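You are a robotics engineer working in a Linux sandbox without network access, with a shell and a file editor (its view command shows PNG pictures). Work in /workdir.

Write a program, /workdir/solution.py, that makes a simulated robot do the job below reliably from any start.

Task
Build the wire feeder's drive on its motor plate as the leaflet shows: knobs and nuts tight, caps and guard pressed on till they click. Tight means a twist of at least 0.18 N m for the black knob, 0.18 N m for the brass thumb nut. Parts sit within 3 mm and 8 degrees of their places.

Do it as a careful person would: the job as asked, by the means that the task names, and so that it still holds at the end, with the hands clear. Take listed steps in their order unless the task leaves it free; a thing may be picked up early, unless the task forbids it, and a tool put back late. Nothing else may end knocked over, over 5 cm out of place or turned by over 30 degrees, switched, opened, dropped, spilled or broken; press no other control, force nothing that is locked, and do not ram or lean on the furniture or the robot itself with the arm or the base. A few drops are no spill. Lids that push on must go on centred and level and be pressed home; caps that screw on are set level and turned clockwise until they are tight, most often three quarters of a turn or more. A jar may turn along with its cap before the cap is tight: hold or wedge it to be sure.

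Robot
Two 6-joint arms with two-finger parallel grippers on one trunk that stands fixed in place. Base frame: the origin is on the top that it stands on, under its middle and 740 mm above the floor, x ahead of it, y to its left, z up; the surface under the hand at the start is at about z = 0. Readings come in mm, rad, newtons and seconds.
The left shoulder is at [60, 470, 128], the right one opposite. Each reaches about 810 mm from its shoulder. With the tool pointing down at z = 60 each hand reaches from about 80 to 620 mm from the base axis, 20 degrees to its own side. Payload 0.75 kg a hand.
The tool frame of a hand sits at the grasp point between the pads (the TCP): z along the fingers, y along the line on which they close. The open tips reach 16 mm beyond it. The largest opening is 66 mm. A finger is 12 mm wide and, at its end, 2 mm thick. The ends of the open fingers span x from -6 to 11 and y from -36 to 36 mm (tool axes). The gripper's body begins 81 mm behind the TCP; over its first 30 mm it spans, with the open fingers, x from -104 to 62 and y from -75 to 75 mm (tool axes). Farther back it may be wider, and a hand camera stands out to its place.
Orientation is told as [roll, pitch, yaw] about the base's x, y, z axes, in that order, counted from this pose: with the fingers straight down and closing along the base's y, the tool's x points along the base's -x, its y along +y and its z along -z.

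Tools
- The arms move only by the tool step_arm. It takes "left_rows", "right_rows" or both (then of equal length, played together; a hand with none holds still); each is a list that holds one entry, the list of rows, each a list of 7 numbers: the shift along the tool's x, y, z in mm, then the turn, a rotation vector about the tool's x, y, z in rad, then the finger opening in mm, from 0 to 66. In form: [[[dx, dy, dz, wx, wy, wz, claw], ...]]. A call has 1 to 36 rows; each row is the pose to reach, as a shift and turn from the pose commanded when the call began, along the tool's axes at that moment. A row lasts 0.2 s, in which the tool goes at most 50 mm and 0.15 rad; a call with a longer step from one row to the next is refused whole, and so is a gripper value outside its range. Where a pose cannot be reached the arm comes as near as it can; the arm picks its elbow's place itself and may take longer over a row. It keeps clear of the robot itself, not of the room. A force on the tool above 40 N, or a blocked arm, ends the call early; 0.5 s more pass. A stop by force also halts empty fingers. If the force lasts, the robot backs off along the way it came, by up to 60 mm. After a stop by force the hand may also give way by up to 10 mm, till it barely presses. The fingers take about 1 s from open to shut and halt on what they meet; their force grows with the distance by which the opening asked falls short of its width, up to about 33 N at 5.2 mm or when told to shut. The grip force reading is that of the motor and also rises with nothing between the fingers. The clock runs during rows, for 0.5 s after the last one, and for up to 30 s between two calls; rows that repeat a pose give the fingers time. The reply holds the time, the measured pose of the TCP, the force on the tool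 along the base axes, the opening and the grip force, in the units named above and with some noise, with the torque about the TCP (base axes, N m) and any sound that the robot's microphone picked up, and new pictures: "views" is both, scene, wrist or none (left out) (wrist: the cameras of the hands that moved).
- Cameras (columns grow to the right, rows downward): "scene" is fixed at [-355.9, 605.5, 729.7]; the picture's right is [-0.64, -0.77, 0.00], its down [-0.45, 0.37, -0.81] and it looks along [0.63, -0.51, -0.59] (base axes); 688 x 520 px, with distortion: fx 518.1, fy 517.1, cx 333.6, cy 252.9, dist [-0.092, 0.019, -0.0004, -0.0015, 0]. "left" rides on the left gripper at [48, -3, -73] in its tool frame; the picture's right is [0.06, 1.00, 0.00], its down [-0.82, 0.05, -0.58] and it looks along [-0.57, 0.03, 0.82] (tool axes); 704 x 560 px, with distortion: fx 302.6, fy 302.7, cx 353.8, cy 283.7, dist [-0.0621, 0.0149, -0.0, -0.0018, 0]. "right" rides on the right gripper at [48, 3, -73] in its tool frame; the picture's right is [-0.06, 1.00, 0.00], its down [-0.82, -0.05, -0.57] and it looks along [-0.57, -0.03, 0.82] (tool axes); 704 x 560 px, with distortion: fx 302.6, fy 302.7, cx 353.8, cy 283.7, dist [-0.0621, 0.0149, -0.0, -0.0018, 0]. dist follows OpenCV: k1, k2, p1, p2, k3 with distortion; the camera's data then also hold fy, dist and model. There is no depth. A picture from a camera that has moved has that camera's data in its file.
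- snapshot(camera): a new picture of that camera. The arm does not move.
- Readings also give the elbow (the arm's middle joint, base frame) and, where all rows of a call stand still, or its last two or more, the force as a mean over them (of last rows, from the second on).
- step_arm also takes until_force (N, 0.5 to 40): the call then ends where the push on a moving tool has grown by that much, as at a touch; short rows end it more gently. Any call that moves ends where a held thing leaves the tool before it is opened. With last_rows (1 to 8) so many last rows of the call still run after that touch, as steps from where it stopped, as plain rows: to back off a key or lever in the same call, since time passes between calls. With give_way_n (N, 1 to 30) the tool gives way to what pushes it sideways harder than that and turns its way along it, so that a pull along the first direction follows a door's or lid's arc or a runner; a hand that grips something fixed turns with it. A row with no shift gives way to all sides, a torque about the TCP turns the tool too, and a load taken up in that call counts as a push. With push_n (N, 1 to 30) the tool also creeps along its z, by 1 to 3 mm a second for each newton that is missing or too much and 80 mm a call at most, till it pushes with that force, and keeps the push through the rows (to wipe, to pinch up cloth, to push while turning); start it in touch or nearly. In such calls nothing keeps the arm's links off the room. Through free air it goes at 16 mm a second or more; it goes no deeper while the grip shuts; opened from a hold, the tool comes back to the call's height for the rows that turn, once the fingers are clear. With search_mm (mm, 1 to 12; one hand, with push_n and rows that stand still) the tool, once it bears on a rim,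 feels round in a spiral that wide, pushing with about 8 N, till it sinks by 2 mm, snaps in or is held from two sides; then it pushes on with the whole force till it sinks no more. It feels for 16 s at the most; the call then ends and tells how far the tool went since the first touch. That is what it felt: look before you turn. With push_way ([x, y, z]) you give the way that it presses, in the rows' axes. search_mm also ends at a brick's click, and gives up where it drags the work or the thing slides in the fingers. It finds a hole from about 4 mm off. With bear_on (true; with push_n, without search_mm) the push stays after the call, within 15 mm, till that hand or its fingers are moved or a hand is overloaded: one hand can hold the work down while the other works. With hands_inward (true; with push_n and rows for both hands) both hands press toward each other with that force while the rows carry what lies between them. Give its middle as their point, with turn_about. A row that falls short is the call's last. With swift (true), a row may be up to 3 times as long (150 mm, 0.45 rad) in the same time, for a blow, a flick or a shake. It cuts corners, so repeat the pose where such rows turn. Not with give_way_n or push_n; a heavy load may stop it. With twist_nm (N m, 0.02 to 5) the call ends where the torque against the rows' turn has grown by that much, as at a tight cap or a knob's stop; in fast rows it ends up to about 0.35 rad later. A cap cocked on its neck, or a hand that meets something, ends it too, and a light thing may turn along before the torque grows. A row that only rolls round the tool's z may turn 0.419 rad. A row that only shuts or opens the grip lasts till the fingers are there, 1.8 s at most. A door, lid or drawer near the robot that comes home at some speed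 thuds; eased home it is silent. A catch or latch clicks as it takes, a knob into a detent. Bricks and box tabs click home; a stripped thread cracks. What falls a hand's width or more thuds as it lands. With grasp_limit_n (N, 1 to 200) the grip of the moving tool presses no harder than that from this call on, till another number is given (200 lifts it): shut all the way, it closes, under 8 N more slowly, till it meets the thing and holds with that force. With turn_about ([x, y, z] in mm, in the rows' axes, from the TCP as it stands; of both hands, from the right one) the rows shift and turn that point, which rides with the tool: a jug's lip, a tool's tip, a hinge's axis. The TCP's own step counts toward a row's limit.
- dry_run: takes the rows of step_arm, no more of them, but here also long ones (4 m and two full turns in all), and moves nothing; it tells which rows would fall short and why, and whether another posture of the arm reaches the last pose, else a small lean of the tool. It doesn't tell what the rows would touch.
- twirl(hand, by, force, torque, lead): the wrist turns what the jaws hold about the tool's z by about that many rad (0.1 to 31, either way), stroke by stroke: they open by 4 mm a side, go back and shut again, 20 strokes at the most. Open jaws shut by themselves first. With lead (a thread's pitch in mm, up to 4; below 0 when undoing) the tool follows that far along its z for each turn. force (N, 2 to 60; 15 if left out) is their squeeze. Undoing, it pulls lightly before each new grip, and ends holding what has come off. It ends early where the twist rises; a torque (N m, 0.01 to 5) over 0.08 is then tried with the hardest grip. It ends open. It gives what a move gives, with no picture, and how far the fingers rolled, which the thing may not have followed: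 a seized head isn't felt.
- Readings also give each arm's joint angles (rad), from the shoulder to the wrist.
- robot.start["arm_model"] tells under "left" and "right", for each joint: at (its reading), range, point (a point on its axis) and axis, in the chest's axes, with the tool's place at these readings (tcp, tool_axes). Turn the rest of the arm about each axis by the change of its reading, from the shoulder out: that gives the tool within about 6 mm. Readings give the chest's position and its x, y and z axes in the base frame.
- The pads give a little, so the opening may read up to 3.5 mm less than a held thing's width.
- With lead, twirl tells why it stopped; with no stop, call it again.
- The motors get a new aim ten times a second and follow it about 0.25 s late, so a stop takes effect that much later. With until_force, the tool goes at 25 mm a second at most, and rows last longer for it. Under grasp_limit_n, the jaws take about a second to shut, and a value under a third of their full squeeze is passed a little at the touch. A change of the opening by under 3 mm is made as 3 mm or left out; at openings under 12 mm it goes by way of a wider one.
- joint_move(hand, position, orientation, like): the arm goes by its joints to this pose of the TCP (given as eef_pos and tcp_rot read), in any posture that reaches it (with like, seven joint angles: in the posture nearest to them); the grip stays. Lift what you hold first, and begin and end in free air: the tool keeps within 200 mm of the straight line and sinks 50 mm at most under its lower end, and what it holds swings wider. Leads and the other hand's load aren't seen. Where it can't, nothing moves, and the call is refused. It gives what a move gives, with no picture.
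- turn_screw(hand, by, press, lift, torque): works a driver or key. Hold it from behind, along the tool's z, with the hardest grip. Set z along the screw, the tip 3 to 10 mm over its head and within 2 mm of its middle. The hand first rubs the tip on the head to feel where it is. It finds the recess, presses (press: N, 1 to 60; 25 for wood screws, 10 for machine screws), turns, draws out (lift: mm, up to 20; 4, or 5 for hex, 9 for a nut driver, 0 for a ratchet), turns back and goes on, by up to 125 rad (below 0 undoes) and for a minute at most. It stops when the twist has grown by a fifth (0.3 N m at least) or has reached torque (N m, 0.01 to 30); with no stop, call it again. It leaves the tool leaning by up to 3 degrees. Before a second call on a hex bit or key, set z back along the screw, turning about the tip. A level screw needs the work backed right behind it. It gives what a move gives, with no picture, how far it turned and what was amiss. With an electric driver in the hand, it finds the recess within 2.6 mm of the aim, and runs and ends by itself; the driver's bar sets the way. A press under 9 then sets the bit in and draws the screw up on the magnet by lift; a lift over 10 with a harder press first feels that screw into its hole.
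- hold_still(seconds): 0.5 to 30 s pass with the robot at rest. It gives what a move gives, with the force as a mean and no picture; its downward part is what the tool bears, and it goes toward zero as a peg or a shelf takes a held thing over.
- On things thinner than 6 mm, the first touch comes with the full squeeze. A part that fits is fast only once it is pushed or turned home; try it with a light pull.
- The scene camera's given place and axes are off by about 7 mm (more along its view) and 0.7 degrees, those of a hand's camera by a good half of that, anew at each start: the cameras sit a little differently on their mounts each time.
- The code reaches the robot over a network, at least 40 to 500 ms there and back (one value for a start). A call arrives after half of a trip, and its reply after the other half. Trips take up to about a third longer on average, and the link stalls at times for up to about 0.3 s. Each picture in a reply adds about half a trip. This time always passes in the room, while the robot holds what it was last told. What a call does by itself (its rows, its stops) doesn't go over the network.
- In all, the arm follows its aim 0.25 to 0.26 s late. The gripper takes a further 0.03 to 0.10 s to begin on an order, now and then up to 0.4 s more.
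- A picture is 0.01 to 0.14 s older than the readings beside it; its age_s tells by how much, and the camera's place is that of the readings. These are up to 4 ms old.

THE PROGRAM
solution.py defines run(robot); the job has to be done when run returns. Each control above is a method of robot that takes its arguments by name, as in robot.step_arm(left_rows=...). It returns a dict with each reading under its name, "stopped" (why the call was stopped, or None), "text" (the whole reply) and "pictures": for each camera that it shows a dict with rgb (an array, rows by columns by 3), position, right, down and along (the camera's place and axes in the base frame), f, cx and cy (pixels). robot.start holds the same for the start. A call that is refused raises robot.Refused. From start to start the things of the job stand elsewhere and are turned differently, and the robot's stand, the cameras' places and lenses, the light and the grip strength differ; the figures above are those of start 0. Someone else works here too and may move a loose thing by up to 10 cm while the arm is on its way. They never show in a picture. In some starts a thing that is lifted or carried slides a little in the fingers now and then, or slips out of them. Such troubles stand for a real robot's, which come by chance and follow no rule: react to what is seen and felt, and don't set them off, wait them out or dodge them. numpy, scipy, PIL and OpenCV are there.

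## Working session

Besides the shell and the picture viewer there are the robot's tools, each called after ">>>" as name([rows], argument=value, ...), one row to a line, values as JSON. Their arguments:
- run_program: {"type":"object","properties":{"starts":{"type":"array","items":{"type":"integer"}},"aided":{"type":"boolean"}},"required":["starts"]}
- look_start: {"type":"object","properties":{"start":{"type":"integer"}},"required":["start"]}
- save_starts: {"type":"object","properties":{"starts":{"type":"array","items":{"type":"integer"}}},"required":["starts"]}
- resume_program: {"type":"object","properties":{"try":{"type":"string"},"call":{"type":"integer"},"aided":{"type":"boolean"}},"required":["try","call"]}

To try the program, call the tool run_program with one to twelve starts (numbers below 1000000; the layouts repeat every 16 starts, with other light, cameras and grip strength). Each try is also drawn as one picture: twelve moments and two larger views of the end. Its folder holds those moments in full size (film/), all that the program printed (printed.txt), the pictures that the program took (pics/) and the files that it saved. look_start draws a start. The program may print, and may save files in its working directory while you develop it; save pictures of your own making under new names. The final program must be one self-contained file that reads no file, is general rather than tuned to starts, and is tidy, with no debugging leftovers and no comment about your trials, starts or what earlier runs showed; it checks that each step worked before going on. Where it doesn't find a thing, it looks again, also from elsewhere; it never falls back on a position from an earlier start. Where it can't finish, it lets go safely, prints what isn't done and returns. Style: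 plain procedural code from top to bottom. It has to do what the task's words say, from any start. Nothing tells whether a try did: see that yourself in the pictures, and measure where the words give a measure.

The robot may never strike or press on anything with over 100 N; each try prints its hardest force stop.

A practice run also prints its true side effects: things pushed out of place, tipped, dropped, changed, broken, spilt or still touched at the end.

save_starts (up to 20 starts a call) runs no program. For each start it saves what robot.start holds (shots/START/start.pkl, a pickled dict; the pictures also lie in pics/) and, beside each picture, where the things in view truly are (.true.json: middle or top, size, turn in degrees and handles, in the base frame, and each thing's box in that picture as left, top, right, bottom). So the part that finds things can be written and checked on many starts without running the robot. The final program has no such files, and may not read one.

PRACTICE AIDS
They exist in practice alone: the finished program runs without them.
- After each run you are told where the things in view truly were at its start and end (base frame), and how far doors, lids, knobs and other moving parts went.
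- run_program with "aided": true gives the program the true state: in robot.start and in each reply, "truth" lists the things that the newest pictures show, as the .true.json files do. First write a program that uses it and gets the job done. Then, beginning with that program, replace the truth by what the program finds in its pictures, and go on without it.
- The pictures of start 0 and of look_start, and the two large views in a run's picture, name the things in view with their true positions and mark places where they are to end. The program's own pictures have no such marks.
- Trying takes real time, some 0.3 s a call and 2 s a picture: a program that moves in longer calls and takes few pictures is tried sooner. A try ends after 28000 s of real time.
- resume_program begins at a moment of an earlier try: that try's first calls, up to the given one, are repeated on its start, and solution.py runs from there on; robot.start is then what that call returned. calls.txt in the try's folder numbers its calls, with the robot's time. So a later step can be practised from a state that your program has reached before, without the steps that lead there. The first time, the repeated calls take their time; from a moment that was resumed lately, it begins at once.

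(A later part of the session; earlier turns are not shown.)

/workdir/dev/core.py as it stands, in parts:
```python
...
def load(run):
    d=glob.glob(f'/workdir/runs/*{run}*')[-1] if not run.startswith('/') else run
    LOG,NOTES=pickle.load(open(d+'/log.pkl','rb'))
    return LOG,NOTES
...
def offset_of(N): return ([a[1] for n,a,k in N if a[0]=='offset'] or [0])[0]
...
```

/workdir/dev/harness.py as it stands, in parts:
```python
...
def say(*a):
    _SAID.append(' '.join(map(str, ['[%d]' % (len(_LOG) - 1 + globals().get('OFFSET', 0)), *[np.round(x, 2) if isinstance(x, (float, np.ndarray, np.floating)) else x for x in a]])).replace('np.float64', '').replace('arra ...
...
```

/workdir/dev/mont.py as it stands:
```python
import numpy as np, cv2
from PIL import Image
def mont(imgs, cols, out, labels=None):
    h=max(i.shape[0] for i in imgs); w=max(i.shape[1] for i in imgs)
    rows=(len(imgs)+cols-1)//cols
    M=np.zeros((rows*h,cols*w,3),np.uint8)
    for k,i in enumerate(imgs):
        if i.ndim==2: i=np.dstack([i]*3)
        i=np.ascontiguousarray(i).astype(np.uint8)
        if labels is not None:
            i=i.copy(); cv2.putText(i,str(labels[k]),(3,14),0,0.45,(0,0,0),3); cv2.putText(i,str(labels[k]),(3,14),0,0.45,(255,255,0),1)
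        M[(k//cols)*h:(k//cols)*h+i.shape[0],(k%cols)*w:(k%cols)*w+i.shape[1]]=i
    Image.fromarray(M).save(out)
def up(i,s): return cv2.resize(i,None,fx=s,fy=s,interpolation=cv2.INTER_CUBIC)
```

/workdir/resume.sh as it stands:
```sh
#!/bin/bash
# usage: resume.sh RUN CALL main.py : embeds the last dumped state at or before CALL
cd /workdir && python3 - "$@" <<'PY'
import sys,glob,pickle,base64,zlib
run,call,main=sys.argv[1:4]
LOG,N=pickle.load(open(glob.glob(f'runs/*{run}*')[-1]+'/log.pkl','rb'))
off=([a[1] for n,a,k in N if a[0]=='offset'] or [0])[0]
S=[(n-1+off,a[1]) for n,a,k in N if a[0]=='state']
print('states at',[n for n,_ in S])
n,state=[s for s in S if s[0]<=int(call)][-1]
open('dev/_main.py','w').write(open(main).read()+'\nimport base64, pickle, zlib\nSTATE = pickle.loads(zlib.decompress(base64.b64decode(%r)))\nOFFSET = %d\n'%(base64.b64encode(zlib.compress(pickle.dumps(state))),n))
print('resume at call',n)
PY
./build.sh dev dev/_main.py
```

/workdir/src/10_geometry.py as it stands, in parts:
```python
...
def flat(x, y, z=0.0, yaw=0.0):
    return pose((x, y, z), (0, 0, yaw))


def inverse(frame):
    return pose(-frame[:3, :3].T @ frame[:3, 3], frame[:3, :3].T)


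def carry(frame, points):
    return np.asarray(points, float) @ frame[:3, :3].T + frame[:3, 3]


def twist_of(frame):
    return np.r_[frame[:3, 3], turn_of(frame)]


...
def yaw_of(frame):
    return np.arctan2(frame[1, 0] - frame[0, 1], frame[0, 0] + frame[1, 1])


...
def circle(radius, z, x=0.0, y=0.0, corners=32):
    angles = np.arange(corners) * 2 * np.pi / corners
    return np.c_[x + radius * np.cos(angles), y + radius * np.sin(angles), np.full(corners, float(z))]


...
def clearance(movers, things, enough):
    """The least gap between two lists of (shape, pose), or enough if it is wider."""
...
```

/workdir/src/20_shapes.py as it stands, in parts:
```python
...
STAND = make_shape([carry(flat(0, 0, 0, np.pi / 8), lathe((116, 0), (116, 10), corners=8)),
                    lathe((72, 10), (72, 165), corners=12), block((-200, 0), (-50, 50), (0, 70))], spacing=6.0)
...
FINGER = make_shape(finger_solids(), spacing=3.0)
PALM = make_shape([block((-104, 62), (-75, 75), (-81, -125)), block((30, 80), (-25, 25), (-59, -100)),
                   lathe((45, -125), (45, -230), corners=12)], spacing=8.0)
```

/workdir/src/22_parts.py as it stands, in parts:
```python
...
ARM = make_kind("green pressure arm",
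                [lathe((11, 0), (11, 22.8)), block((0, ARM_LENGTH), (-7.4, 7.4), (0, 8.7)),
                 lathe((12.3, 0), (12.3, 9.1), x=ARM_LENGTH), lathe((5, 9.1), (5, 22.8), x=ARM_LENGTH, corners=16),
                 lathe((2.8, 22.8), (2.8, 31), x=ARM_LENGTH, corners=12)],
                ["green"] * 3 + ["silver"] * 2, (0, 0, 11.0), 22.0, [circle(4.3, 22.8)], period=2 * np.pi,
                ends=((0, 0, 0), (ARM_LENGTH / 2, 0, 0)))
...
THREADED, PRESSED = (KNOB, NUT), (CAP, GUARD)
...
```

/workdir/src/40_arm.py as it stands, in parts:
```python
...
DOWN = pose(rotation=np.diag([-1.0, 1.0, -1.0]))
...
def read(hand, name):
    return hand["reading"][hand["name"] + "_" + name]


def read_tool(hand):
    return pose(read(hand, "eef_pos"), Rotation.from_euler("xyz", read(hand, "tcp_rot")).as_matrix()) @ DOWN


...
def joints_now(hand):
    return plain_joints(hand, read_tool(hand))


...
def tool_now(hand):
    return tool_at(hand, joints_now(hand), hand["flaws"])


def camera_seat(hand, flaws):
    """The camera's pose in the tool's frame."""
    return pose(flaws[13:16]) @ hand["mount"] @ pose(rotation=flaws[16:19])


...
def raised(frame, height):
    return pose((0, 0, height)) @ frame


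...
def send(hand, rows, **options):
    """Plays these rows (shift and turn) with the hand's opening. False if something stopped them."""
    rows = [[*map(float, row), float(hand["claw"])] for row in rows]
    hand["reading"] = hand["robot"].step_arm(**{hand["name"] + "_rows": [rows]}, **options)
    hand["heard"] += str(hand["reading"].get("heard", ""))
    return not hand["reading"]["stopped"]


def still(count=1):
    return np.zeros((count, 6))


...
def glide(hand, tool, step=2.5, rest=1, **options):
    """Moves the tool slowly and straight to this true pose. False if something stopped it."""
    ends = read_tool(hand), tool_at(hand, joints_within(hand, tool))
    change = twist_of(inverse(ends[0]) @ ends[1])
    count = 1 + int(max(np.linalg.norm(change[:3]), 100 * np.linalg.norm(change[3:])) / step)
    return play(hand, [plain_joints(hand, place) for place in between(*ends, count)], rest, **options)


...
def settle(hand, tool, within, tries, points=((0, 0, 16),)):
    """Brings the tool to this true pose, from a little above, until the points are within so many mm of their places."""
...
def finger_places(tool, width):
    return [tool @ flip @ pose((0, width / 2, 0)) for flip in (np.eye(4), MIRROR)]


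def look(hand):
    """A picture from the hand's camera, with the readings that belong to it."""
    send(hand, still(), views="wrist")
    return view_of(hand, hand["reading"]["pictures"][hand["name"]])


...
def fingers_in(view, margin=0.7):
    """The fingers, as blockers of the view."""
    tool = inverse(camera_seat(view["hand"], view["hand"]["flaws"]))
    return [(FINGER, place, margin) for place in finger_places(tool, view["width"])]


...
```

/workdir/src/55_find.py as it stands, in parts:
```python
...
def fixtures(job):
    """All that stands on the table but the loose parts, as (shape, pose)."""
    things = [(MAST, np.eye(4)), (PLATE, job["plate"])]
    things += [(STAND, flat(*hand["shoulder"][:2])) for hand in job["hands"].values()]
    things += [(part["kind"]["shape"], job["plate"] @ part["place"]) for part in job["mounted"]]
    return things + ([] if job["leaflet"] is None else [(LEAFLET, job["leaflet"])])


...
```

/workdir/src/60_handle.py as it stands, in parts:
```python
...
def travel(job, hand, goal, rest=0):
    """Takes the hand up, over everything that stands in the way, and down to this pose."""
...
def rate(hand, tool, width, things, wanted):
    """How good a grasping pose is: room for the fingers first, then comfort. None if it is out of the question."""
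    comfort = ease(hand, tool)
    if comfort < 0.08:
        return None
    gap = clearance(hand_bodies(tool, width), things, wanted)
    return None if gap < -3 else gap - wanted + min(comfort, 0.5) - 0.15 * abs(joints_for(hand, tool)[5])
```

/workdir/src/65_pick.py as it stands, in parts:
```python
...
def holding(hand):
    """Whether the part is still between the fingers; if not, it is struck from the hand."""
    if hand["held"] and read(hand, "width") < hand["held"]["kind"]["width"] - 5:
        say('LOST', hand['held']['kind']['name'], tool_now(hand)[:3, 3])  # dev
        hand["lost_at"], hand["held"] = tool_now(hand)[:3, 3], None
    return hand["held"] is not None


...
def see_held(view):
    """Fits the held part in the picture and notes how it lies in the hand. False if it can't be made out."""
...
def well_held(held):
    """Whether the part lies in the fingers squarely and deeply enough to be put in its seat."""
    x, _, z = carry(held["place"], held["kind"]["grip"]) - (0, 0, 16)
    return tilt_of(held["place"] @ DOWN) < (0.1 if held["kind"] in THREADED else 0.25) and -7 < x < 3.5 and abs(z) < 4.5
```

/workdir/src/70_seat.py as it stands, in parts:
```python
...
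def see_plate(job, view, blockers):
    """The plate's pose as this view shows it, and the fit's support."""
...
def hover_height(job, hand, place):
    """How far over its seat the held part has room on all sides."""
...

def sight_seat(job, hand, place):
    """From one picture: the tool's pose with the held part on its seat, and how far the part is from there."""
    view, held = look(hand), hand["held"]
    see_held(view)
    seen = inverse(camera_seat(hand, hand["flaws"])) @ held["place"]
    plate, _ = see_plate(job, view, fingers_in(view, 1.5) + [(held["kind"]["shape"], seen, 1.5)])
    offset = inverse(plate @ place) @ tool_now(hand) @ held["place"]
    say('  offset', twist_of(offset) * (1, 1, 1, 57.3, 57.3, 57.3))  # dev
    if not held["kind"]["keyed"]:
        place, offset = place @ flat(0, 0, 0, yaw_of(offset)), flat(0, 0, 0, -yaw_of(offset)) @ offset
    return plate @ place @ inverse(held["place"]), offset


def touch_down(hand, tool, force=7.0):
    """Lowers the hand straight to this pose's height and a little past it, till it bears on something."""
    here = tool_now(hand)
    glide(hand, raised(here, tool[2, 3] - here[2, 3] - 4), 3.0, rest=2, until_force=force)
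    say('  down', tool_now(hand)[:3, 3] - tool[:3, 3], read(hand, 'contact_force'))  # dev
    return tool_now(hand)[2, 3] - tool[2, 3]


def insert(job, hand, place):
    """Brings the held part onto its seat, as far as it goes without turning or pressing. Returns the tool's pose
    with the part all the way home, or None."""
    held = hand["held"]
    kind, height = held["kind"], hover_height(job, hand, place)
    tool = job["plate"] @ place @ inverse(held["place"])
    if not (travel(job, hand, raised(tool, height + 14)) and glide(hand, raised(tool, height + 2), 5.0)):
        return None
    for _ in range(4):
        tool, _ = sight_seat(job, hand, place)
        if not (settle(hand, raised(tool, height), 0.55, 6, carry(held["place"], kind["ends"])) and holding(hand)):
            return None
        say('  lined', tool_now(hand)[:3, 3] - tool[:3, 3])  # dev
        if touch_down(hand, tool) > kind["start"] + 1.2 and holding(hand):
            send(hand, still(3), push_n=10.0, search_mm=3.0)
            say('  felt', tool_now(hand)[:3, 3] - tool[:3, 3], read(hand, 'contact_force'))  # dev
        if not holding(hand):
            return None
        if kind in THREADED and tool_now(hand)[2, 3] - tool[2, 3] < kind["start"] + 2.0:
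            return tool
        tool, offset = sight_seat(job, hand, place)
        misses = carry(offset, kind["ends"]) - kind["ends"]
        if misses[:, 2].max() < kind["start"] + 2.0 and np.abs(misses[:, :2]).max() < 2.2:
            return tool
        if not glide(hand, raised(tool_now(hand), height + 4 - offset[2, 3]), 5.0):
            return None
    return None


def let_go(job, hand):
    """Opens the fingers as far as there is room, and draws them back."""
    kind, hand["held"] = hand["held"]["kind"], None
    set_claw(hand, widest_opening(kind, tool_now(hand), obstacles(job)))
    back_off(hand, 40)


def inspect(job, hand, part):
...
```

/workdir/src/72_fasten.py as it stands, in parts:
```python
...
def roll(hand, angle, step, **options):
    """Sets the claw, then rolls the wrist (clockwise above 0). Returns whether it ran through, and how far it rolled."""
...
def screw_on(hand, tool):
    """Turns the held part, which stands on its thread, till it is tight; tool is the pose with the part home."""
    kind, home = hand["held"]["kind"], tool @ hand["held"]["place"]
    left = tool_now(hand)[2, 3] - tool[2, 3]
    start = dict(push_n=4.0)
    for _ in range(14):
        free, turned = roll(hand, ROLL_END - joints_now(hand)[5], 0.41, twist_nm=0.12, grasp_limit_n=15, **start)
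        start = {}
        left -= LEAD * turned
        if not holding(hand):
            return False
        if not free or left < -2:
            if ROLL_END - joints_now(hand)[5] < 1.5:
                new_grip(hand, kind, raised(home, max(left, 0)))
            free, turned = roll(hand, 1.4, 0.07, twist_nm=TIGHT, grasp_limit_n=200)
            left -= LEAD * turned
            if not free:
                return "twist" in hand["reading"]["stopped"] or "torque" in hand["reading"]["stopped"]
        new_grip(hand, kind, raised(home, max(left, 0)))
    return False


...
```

```bash
cd /workdir; python3 - <<'E'
p='src/65_pick.py'; s=open(p).read()
s=s.replace("and -7 < x < 3.5 and abs(z) < 4.5","and -4 < x < 6.5 and abs(z) < 5")
open(p,'w').write(s)
p='src/22_parts.py'; s=open(p).read()
s=s.replace('(0, 0, 11.0), 22.0, [circle(4.3, 22.8)]','(0, 0, 12.5), 22.0, [circle(4.3, 22.8)]')
open(p,'w').write(s)
p='src/70_seat.py'; s=open(p).read()
a=s.index('def sight_seat'); b=s.index('def touch_down')
s=s[:a]+'''def sight_seat(job, hand, place):
    """From one picture: the tool's pose with the held part on its seat, and how far the part is from there.

    Both are None if the part has to be gripped anew.
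    """
    view, held = look(hand), hand["held"]
    if not (holding(hand) and see_held(view) and well_held(held)):
        return None, None
    seen = inverse(camera_seat(hand, hand["flaws"])) @ held["place"]
    plate, _ = see_plate(job, view, fingers_in(view, 1.5) + [(held["kind"]["shape"], seen, 1.5)])
    offset = inverse(plate @ place) @ tool_now(hand) @ held["place"]
    say('  offset', twist_of(offset) * (1, 1, 1, 57.3, 57.3, 57.3))  # dev
    if not held["kind"]["keyed"]:
        place, offset = place @ flat(0, 0, 0, yaw_of(offset)), flat(0, 0, 0, -yaw_of(offset)) @ offset
    return plate @ place @ inverse(held["place"]), offset


'''+s[b:]
a=s.index('def insert'); b=s.index('def let_go')
s=s[:a]+'''def insert(job, hand, place):
    """Brings the held part onto its seat, as far as it goes without turning or pressing.

    Returns the tool's pose with the part all the way home, or None.
    """
    held = hand["held"]
    kind, height = held["kind"], hover_height(job, hand, place)
    tool = job["plate"] @ place @ inverse(held["place"])
    if not (travel(job, hand, raised(tool, height + 14)) and glide(hand, raised(tool, height + 2), 5.0)):
        return None
    for _ in range(4):
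        tool, _ = sight_seat(job, hand, place)
        if tool is None or rate(hand, tool, kind["width"], fixtures(job), 1.0) is None:
            return None
        if not (settle(hand, raised(tool, height), 0.55, 6, carry(held["place"], kind["ends"])) and holding(hand)):
            return None
        say('  lined', tool_now(hand)[:3, 3] - tool[:3, 3])  # dev
        if touch_down(hand, tool) > kind["start"] + 1.2 and holding(hand):
            send(hand, still(3), push_n=10.0, search_mm=3.0)
            say('  felt', tool_now(hand)[:3, 3] - tool[:3, 3], read(hand, 'contact_force'))  # dev
        if kind in THREADED and holding(hand) and tool_now(hand)[2, 3] - tool[2, 3] < kind["start"] + 2.0:
            return tool
        tool, offset = sight_seat(job, hand, place)
        if tool is None:
            return None
        misses = carry(offset, kind["ends"]) - kind["ends"]
        if misses[:, 2].max() < kind["start"] + 2.0 and np.abs(misses[:, :2]).max() < 2.2:
            if kind is ARM and abs(yaw_of(offset)) > 0.006:
                roll(hand, yaw_of(offset), 0.02)
            return tool
        if not glide(hand, raised(tool_now(hand), height + 4 - offset[2, 3]), 5.0):
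            return None
    return None


'''+s[b:]
open(p,'w').write(s)
p='src/72_fasten.py'; s=open(p).read()
s=s.replace('''return "twist" in hand["reading"]["stopped"] or "torque" in hand["reading"]["stopped"]''','''return "torque grew" in hand["reading"]["stopped"]''')
open(p,'w').write(s)
E
./resume.sh 020_start2 352 dev/main5.py
```

```text
states at [258, 300, 352]
resume at call 352
```

>>> resume_program(try="020_start2", call=352, aided=true)

```text
start 2: the program ran to its end; ended at 1797 s after 315 calls; force stops 0; side effects: none; picture: runs/021_start2/film.png
truly, at the start (base frame, mm): brass pinion middle [99.0, 285.0, 10.0], turned -57.0 degrees; blue inlet guide middle [360.0, 262.0, 14.0], turned 98.0 degrees; black middle guide middle [433.0, -440.0, 14.0], turned -135.0 degrees; brass outlet guide middle [403.0, -167.0, 14.0], turned -155.0 degrees; white gear middle [251.0, 71.0, 11.0], turned 134.0 degrees; yellow drive roll middle [260.0, 141.0, 6.0], turned -82.0 degrees; green pressure arm middle [466.0, -92.0, 16.0], turned 38.0 degrees; silver pressure roll middle [406.0, 130.0, 6.0], turned 93.0 degrees; white gear middle [221.0, -490.0, 11.0], turned 77.0 degrees; yellow drive roll middle [130.0, -78.0, 6.0], turned -129.0 degrees; green pressure arm middle [163.0, -329.0, 16.0], turned -133.0 degrees; silver pressure roll middle [401.0, -294.0, 6.0], turned -105.0 degrees; black knob middle [500.0, 150.0, 14.0], turned 179.0 degrees; red cap middle [353.0, 35.0, 7.0], turned 71.0 degrees; brass thumb nut middle [253.0, 206.0, 9.0], turned 161.0 degrees; black knob middle [151.0, -188.0, 14.0], turned -62.0 degrees
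truly, at the end (base frame, mm): brass pinion middle [238.0, -100.0, 60.0], turned -36.0 degrees; blue inlet guide middle [275.0, -29.0, 64.0], turned -90.0 degrees; black middle guide middle [275.0, -100.0, 64.0], turned -90.0 degrees; brass outlet guide middle [275.0, -171.0, 64.0], turned 90.0 degrees; white gear middle [257.0, -68.0, 61.0], turned 129.0 degrees; yellow drive roll middle [257.0, -131.0, 66.0], turned -102.0 degrees; green pressure arm middle [301.0, -47.0, 66.0], turned -109.0 degrees; silver pressure roll middle [294.0, -132.0, 66.0], turned 149.0 degrees; white gear middle [257.0, -132.0, 61.0], turned 146.0 degrees; yellow drive roll middle [257.0, -69.0, 66.0], turned -119.0 degrees; green pressure arm middle [301.0, -152.0, 66.0], turned 110.0 degrees; silver pressure roll middle [294.0, -68.0, 66.0], turned 69.0 degrees; black knob middle [256.0, -132.0, 86.0], turned 95.0 degrees; black knob middle [256.0, -68.0, 86.0], turned -74.0 degrees; red cap middle [294.0, -132.0, 80.0], turned 73.0 degrees; brass thumb nut middle [309.0, -174.0, 83.0], turned 72.0 degrees
Traceback (most recent call last):
  File "solution.py", line 1767, in run
    _run(proxy)
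    ~~~~^^^^^^^
  File "solution.py", line 1715, in run
    hand, place = fetch(job, seat)
                  ~~~~~^^^^^^^^^^^
  File "solution.py", line 1694, in fetch
    part = parts[0]; hand, grasp, spot = plan_shift(job, part, ways)
                     ^^^^^^^^^^^^^^^^^
TypeError: cannot unpack non-iterable NoneType object

cpu 56
```

```bash
cd /workdir; cat > dev/f.sh <<'E'
#!/bin/bash
# f.sh RUN [first] [last]: short log
awk -F'[][]' -v a=${2:-0} -v b=${3:-99999} '$2>=a && $2<=b' /workdir/runs/$1*/said.txt | grep -v "  plate \[" | grep -v "roll -5" | grep -v "): touch$" | grep -v "since the first touch" | grep -v "] *width" | sed -E 's/  +/ /g; s/\[ /[/g; s/STOPPED step_arm stopped in row [0-9]+/STOP/; s/[()]//g; s/(\.[0-9])[0-9]/\1/g' | cut -c1-${W:-130}
E
chmod +x dev/f.sh; dev/f.sh 021 | grep -v "roll 5.5"
```

```text
[352] [0, 0, 0, 0, 0, 0, 0, 0, 0, 0, 0, 0]
[352] direct right 0.5 0.4
[354] pick green pressure arm right [461.2 -92.6 14.4 ] [[461.9, -89.0, 16.9], 0.6]
[358] at grip [-0.7 -0.8 1.6] 0.6 0.6
[362] held [0.5, 0.0, 0.0, 0.7, -0.2, -2.1] 0.7 0.6
[362] offset [1.0 0.8 35.1 1.2 -1.4 2.0]
[363] lined [-0.0 -0.1 43.5]
[364] down [0.4 0.9 0.2] [-1.1, -1.2, 4.2]
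[365] held [-0.1, -0.0, -0.0, 0.1, 1.0, -0.2] 0.6 0.6
[365] offset [-0.5 -0.4 0.7 -1.3 0.2 0.2]
[368] inspect green pressure arm [-0.9, -0.1, -0.2, 0.3, -0.7, -0.0, 0.7] [-0.9, -0.2, -0.0, 0.3, -0.5, -0.0, 0.7]
[368] direct right 0.6 0.4
[370] pick green pressure arm right [159.8 -329.8 15.9] [[160.3, -328.8 , 14.6], 0.7]
[373] at grip [1.0 -0.2 -0.9] 0.7 0.6
[377] held [-0.0, 0.2, -0.3, -0.1, -0.8, 0.0] 0.7 0.6
[377] offset [-1.3 0.3 44.5 -1.4 0.0 -0.0]
[380] lined [-0.1 0.4 42.8]
[381] down [-0.8 -0.6 0.3 ] [-1.6, -1.6, 3.0]
[382] held [-0.0, -0.0, -0.1, -0.1, 0.1, 0.0] 0.6 0.6
[382] offset [0.0 -0.1 0.4 -0.2 0.2 0.6]
[383] roll 0.0 0.0 [307.9 -175.3 77.2] 20.8 [0.0, 0.1, -0.0] [-0.9, 0.1, 0.7]
[386] inspect green pressure arm [-0.1, -0.0, 0.4, -0.5, -0.6, 0.2, 0.7] [-0.1, -0.0, 0.4, -0.5, -0.6, 0.2, 0.7]
[386] direct left 0.7 0.5
[389] pick brass thumb nut left [248.2 205.7 9.6] [[248.3, 205.6, 7.9 ], 0.8]
[392] at grip [-0.6 0.2 -2.7] 0.8 0.7
[394] at grip [0.4 -0.2 1.1] 0.8 0.7
[398] held [0.1, 0.0, -0.4, 0.0, -0.1, -0.0] 0.7 0.7
[398] offset [3.1 4.3 21.7 -0.6 -0.4 0.6 ]
[404] lined [-0.2 0.9 15.7]
[405] down [0.2 0.8 9.5] [-0.2, -1.2, 4.2]
[406] roll 2.7 2.7 [304.1 -24.2 108.2] 24.8 [0.1, 0.0, 0.0] [-3.1, 6.6, 4.4]
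[433] STOP left hand: the torque grew by the amount asked
[434] STOP left hand: the torque grew by the amount asked
[434] roll 1.4 0.1 [305.3 -25.3 99.4] 24.3 [-0.0, -0.1, -0.0] [-1.8, 1.7, 1.0]
[434] tight True
[437] inspect brass thumb nut [0.1, 0.3, -0.8, -0.6, 0.1, -0.0, 0.5] [-0.0, 0.5, 0.4, -1.1, -0.2, 0.0, 0.5]
[438] inspect green pressure arm [-0.5, 0.2, -1.1, -0.5, -0.8, -0.2, 0.6] [-0.8, -0.1, -0.1, -0.2, -0.4, 0.1, 0.6]
[438] direct right 0.5 0.5
[442] pick brass thumb nut right [71.0 -315.3 8.5] [[70.8 , -316.5, 8.6], 1.1]
[444] TEXT ["right hand out of reach, approached as far as the arm can: row 3 row 3: the arm would meet the robot's body; short by
[445] at grip [-0.3 1.2 9.6] 1.0 0.7
[446] TEXT ["right hand out of reach, approached as far as the arm can: row 4 row 4: the arm would meet the robot's body; short by
[447] TEXT ["right hand out of reach, approached as far as the arm can: row 5 row 5: the arm would meet the robot's body; short by
[449] at grip [0.5 2.7 3.3] 0.9 0.6
[450] TEXT ["right hand out of reach, approached as far as the arm can: row 1 row 1: the arm would meet the robot's body; short by
[451] TEXT ["right hand out of reach, approached as far as the arm can: row 4 row 4: the arm would meet the robot's body; short by
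[452] TEXT ["right hand out of reach, approached as far as the arm can: row 4 row 4: the arm would meet the robot's body; short by
[453] at grip [0.1 1.8 4.4 ] 1.0 0.7
[455] TEXT ["right hand out of reach, approached as far as the arm can: row 5 row 5: the arm would meet the robot's body; short by
[456] TEXT ["right hand out of reach, approached as far as the arm can: row 5 row 5: the arm would meet the robot's body; short by
[457] at grip [-0.0 2.8 3.1] 1.0 0.6
[458] TEXT ["right hand out of reach, approached as far as the arm can: row 7 row 7: the arm would meet the robot's body; short by
[459] TEXT ["right hand out of reach, approached as far as the arm can: row 4 row 4: the arm would meet the robot's body; short by
[460] TEXT ["right hand out of reach, approached as far as the arm can: row 5 row 5: the arm would meet the robot's body; short by
[462] direct right 0.5 0.5
[464] pick brass thumb nut right [70.8 -316.5 8.6] [[70.8, -316.5 , 8.6], 1.1]
[465] TEXT ["right hand out of reach, approached as far as the arm can: row 4 row 4: the arm would meet the robot's body; short by
[467] TEXT ["right hand out of reach, approached as far as the arm can: row 3 row 3: the arm would meet the robot's body; short by
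[468] at grip [0.0 1.0 8.9 ] 1.0 0.7
[469] TEXT ["right hand out of reach, approached as far as the arm can: row 5 row 5: the arm would meet the robot's body; short by
[470] TEXT ["right hand out of reach, approached as far as the arm can: row 6 row 6: the arm would meet the robot's body; short by
[471] TEXT ["right hand out of reach, approached as far as the arm can: row 6 row 6: the arm would meet the robot's body; short by
[472] at grip [1.0 3.0 3.7] 1.0 0.7
[473] TEXT ["right hand out of reach, approached as far as the arm can: row 5 row 5: the arm would meet the robot's body; short by
[474] TEXT ["right hand out of reach, approached as far as the arm can: row 5 row 5: the arm would meet the robot's body; short by
[475] TEXT ["right hand out of reach, approached as far as the arm can: row 5 row 5: the arm would meet the robot's body; short by
[476] at grip [0.0 2.6 4.2] 1.0 0.7
[477] TEXT ["right hand out of reach, approached as far as the arm can: row 4 row 4: the arm would meet the robot's body; short by
[478] TEXT ["right hand out of reach, approached as far as the arm can: row 7 row 7: the arm would meet the robot's body; short by
[479] TEXT ["right hand out of reach, approached as far as the arm can: row 5 row 5: the arm would meet the robot's body; short by
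[480] at grip [0.2 2.3 3.3] 1.0 0.7
[481] TEXT ["right hand out of reach, approached as far as the arm can: row 6 row 6: the arm would meet the robot's body; short by
[482] TEXT ["right hand out of reach, approached as far as the arm can: row 6 row 6: the arm would meet the robot's body; short by
[483] TEXT ["right hand out of reach, approached as far as the arm can: row 6 row 6: the arm would meet the robot's body; short by
[485] direct right 0.5 0.5
[488] pick brass thumb nut right [70.8 -316.5 8.6] [[71.1, -316.5, 9.4], 0.8]
[489] TEXT ["right hand out of reach, approached as far as the arm can: row 4 row 4: the arm would meet the robot's body; short by
[491] TEXT ["right hand out of reach, approached as far as the arm can: row 1 row 1: the arm would meet the robot's body; short by
[492] at grip [0.7 -0.2 16.2 ] 0.9 0.6
[494] TEXT ["right hand out of reach, approached as far as the arm can: row 5 row 5: the arm would meet the robot's body; short by
[496] at grip [0.0 -1.9 0.9] 0.9 0.6
[500] held [-0.0, 0.2, -0.1, 0.0, -0.6, 0.0] 0.5 0.6
[500] slid? [0.0, 0.2, -0.3, 0.0, -1.7, 0.0] 0.5 
[500] offset [-0.5 -0. 23.0 -0.4 -0.5 0.0]
[502] lined [0.0 -0.1 20.8]
[503] down [-0.1 -0.0 9.8] [0.9, 0.4, -1.2]
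[504] roll 2.8 2.8 [305.5 -175.1 107.1] 24.8 [0.0, 0.1, 0.0] [-4.5, -4.0, 1.3]
[531] STOP right hand: the torque grew by the amount asked
[532] STOP right hand: the torque grew by the amount asked
[532] roll 1.4 0.5 [306.0 -173.8 99.6] 24.3 [0.0, -0.0, -0.1] [-1.1, -0.6, 0.2]
[532] tight True
[535] inspect brass thumb nut [-0.0, -0.1, -0.0, 0.3, -0.1, -0.0, 0.6] [-0.2, -0.2, 0.9, 0.5, -0.4, 0.0, 0.6]
[536] inspect green pressure arm [0.2, -0.1, 0.4, 0.2, -0.2, -0.0, 0.6] [0.2, -0.1, 0.6, 0.1, -0.1, -0.0, 0.6]
[536] direct right -1.5 -2.0
[538] pick silver pressure roll right [398.2 -291.5 7.1] [[398.5, -291.8, 5.8], 0.6]
[541] at grip [0.4 0.4 -1.2] 0.7 0.8
[546] held [0.2, 0.2, -0.1, 0.0, 0.4, 0.0] 0.8 0.8
[546] offset [-0.5 0.2 30.4 0.2 0.1 0.0]
[549] lined [-0.8 -0.0 29.2]
[550] down [0.6 0. 1.7] [0.5, -1.7, -1.1]
[551] felt [0.3 -0.5 0.4] [3.1, 5.9, 3.8]
[552] held [-0.1, -0.0, -1.3, 0.0, -1.3, 0.0] 0.8 0.8
[552] offset [-0.7 -0.5 1.8 -1.2 -0.1 0.2]
[555] inspect silver pressure roll [0.7, 0.2, 1.1, -0.1, -0.1, -0.0, 0.8] [0.8, 0.2, 1.4, -0.1, -0.3, -0.0, 0.8]
[555] shift left [140. 40. 0. 0. 0. -0.5]
[559] pick silver pressure roll left [401.0 130.5 6.6 ] [[401.8, 130.5, 5.8], 0.6]
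[562] at grip [-0.5 -0.6 -4.0] 0.6 0.8
[566] at grip [-0.0 1. 1.0] 0.6 0.8
[569] held [0.1, 0.1, 0.0, 0.1, 0.1, -0.0] 0.7 0.8
[571] down [0.3 1.7 5.8] [0.4, 0.3, 0.1]
[573] direct right -0.6 -1.0
[576] pick silver pressure roll right [140.3 41.8 6. ] [[139.8 , 41.7, 8.1], 0.6]
[579] at grip [0.2 -1.0 -1.6] 0.4 0.8
[583] held [0.3, 0.2, 0.0, 0.1, 0.3, 0.0] 0.8 0.8
[583] offset [1.5 -1.2 30.0 -0.4 0.1 0.0]
[589] lined [-0. 0.1 30.0]
[590] down [0.8 0.2 2.4 ] [0.0, -0.3, 1.1]
[591] felt [-0.1 -0.8 1.0] [7.1, 10.1, 4.7]
[592] held [0.1, 0.0, -1.0, -0.2, 0.1, 0.0] 0.7 0.8
[592] offset [0.1 -0.7 2.0 0.0 -1.8 -0.6]
[594] held [0.1, 0.0, -0.2, -0.1, 0.1, -0.0] 0.8 0.8
[594] offset [-7.3 -1.1 31.6 -0.4 -0.5 -0.7]
[598] lined [-0.1 -0.0 28.7]
[599] down [0.2 -0.2 2.0] [0.0, -0.4, -0.2]
[600] felt [-0.1 -1.2 1.3] [6.5, 10.7, 6.8]
[601] held [-0.1, 0.0, -0.4, -0.1, 0.4, 0.0] 0.8 0.8
[601] offset [-0.1 -0.7 2. -0.0 -1.1 -0.5]
[604] inspect silver pressure roll [0.3, -0.1, 1.3, -0.4, -0.4, -0.0, 0.7] [0.4, -0.1, 1.4, -0.4, -0.4, -0.0, 0.7]
[604] direct right 0.4 0.4
[606] pick red cap right [348.3 36.4 6.4] [[348.2, 38.7, 7.5 ], 1.0]
[611] at grip [-0.4 -1. -4.4] 0.7 0.7
[615] at grip [-0.8 -0.7 -2.5] 0.7 0.7
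[619] held [-0.2, 0.1, 0.4, 0.0, -0.4, 0.0] 0.7 0.7
[619] offset [-0.5 -0.2 17.7 0.9 0.0 0.4]
[619] lined [-0.5 0.3 17.7]
[620] down [0.4 0.3 1.2] [-1.1, -2.2, -0.5]
[621] held [0.2, 0.0, -0.2, 0.0, 0.1, 0.0] 0.7 0.7
[621] slid? [4.5, 0.1, -5.6, -0.0, 7.2, 0.0] 0.4 
[621] offset [0.0 0.4 1.3 1.0 0.1 0.4]
[622] TEXT ['heard: snap']
[622] press [0.7 0.2 -1.1] [-5.8, -10.1, 25.8] snap
[622] pressed True
[625] inspect red cap [0.2, 0.6, 1.0, -0.3, -0.2, -0.0, 0.8] [0.1, 0.5, 1.8, -0.3, -0.3, -0.0, 0.8]
[625] shift left [140. 20. 0. 0. 0. -0.5]
[628] pick red cap left [471.8 7.3 7.1] [[471.5, 4.3, 6.2], 0.9]
[632] at grip [-2.2 0.1 -1.7] 0.6 0.8
[635] at grip [0.3 0.1 0.8] 0.6 0.8
[639] held [-0.4, 0.1, 0.0, 0.0, 0.1, 0.0] 0.9 0.8
[641] down [-0.3 -0.8 3.9] [0.4, 0.2, 1.2]
[643] direct right 0.9 0.4
[646] pick red cap right [139.7 19.1 7. ] [[138.7, 21.5, 6.9], 1.1]
[649] at grip [0.8 0.9 0.1 ] 0.8 0.7
[653] held [-0.1, 0.0, -0.4, -0.0, -0.1, 0.0] 0.8 0.7
[653] offset [1.9 -0.6 18.8 0.0 0.0 -0.1]
[659] lined [1.2 0.7 18.3 ]
[660] down [0.0 -0.2 5.4] [-0.3, -0.1, -1.7]
[661] STOP right hand: it sank and bears again, or is held from two sides
[661] felt [0.3 -0.3 0.6] [-0.4, -0.7, 0.8]
[662] held [0.2, 0.1, 0.1, 0.0, 0.0, 0.0] 0.6 0.7
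[662] slid? [2.6, 0.4, -2.6, 0.1, 5.7, 0.0] 0.6 
[662] offset [-0.0 0.0 0.4 1.0 1.0 -0.0]
[663] press [1.4 0.3 -3.1] [-7.0, -10.8, 25.3] 
[664] press [1.5 0.3 -3.2] [-7.7, -11.0, 32.0] 
[664] pressed False
[667] inspect red cap [0.0, 0.2, 0.7, -0.2, -0.0, -0.0, 0.8] [0.0, 0.2, 0.7, -0.2, -0.0, -0.0, 0.8]
```

```bash
cd /workdir; grep -E "^\[(433|434|531|532|661)\]" runs/021_start2/said.txt | cut -c1-200; grep -E "^\[444\]" runs/021_start2/said.txt | cut -c1-300; cd dev; cat > b.py <<'E'
from core import *
LOG,N=load('021_start2'); off=offset_of(N)
S=[a[1] for n,a,k in N if a[0]=='state'][-1]
hand=dict(S['hands']['right'],name='right',shoulder=np.array([60,-470,128.]))
for c in (442,444,445,449,453,457,468,492,496):
    hand['reading']=LOG[c-off][2]; t=read_tool(hand)
    print(c,t[:3,3],np.degrees(yaw_of(t@DOWN)).round(0),joints_now(hand),clearance([(PALM,t)],[(STAND,flat(60,-470))],100),clearance([(FINGER,p) for p in finger_places(t,43)],[(STAND,flat(60,-470))],100))
print([t for t in LOG[437-off][2]['truth'] if 'nut' in t['name'] or 'knob' in t['name']])
print([(p['kind'],twist_of(p['place']),p['merit']) for p in S['loose']], twist_of(S['plate']), twist_of(S['leaflet']))
E
python3 b.py
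```

```text
[433] STOPPED step_arm stopped in row 9 (left hand): the torque grew by the amount asked
[433]   roll 5.58 2.59 [305.78 -25.78  99.41] 24.9 [0.13, 0.08, -0.04] [1.5, -2.6, 6.2]
[434] STOPPED step_arm stopped in row 4 (left hand): the torque grew by the amount asked
[434]   roll 1.4 0.1 [305.37 -25.38  99.43] 24.3 [-0.05, -0.12, -0.05] [-1.8, 1.7, 1.0]
[434] tight True
[531] STOPPED step_arm stopped in row 9 (right hand): the torque grew by the amount asked
[531]   roll 5.58 2.63 [ 306.42 -172.78   99.77] 25.3 [-0.03, -0.04, -0.1] [-0.6, -0.9, 0.1]
[532] STOPPED step_arm stopped in row 11 (right hand): the torque grew by the amount asked
[532]   roll 1.4 0.57 [ 306.02 -173.8    99.66] 24.3 [0.01, -0.04, -0.15] [-1.1, -0.6, 0.2]
[532] tight True
[661] STOPPED step_arm stopped in row 3 (right hand): it sank and bears again, or is held from two sides
[661] TEXT ['the right tool went since the first touch: [-0.5, -0.7, -0.9]', 'heard: snap']
[661]   felt [ 0.32 -0.38  0.66] [-0.4, -0.7, 0.8]
[444] TEXT ["right hand out of reach, approached as far as the arm can: row 3 (row 3: the arm would meet the robot's body; short by 4.0 mm and 0.0 rad)"]
442 [  71.  -313.2   79.4] 170.0 [ 1.5  -0.37  2.4  -0.    1.11 -1.46] 10.66949502515314 27.606988736064327
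444 [  71.2 -314.9   35.7] 169.0 [ 1.49 -0.25  2.5   0.    0.9  -1.46] 8.989659121915338 19.14624549356603
445 [  71.2 -315.    35.6] 169.0 [ 1.49 -0.25  2.5   0.    0.9  -1.46] 8.89306612191531 19.04624549356603
449 [  70.9 -313.6   29.1] 169.0 [ 1.5  -0.23  2.51 -0.    0.86 -1.45] 10.249561415450245 17.908088944929624
453 [  71.  -314.5   30.1] 170.0 [ 1.5  -0.24  2.52 -0.    0.86 -1.46] 8.985679310503201 17.948829138456134
457 [  71.4 -313.5   28.9] 170.0 [ 1.51 -0.23  2.52 -0.02  0.85 -1.44] 9.675783323295974 17.73320371230821
468 [  71.1 -315.1   34.8] 170.0 [ 1.49 -0.25  2.51  0.01  0.89 -1.47] 9.006724286434576 18.513598012339784
492 [  73.3 -316.3   42.9] -11.0 [ 1.49 -0.28  2.49 -0.    0.94  1.68] 8.132025617574158 21.03760097894336
496 [  73.3 -314.3   26.9] -11.0 [ 1.49 -0.22  2.52 -0.    0.85  1.68] 10.394281664003287 17.370929469126153
[{'name': 'black knob', 'centre': [256.0, -132.0, 86.0], 'size': [28.0, 28.0, 28.0], 'yaw': 95.0, 'tilt': 0, 'foot_top_z': [72.0, 100.0]}, {'name': 'brass thumb nut', 'centre': [309.0, -26.0, 83.0], 'size': [26.0, 26.0, 18.0], 'yaw': 136.0, 'tilt': 0, 'foot_top_z': [74.0, 92.0]}, {'name': 'black knob', 'centre': [256.0, -68.0, 86.0], 'size': [28.0, 28.0, 28.0], 'yaw': -74.0, 'tilt': 0, 'foot_top_z': [72.0, 100.0]}]
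[('orange gear guard', array([ 463.93, -330.17,   -0.57,    0.  ,    0.  ,   -2.88]), np.float64(0.6158441834235246)), ('orange gear guard', array([ 487.63, -322.13,    0.88,    0.  ,    0.  ,    0.25]), np.float64(0.4604132791130016))] [263.65 -99.55  50.     0.     0.     0.  ] [537.17 -99.85   0.     0.     0.     0.05]
```

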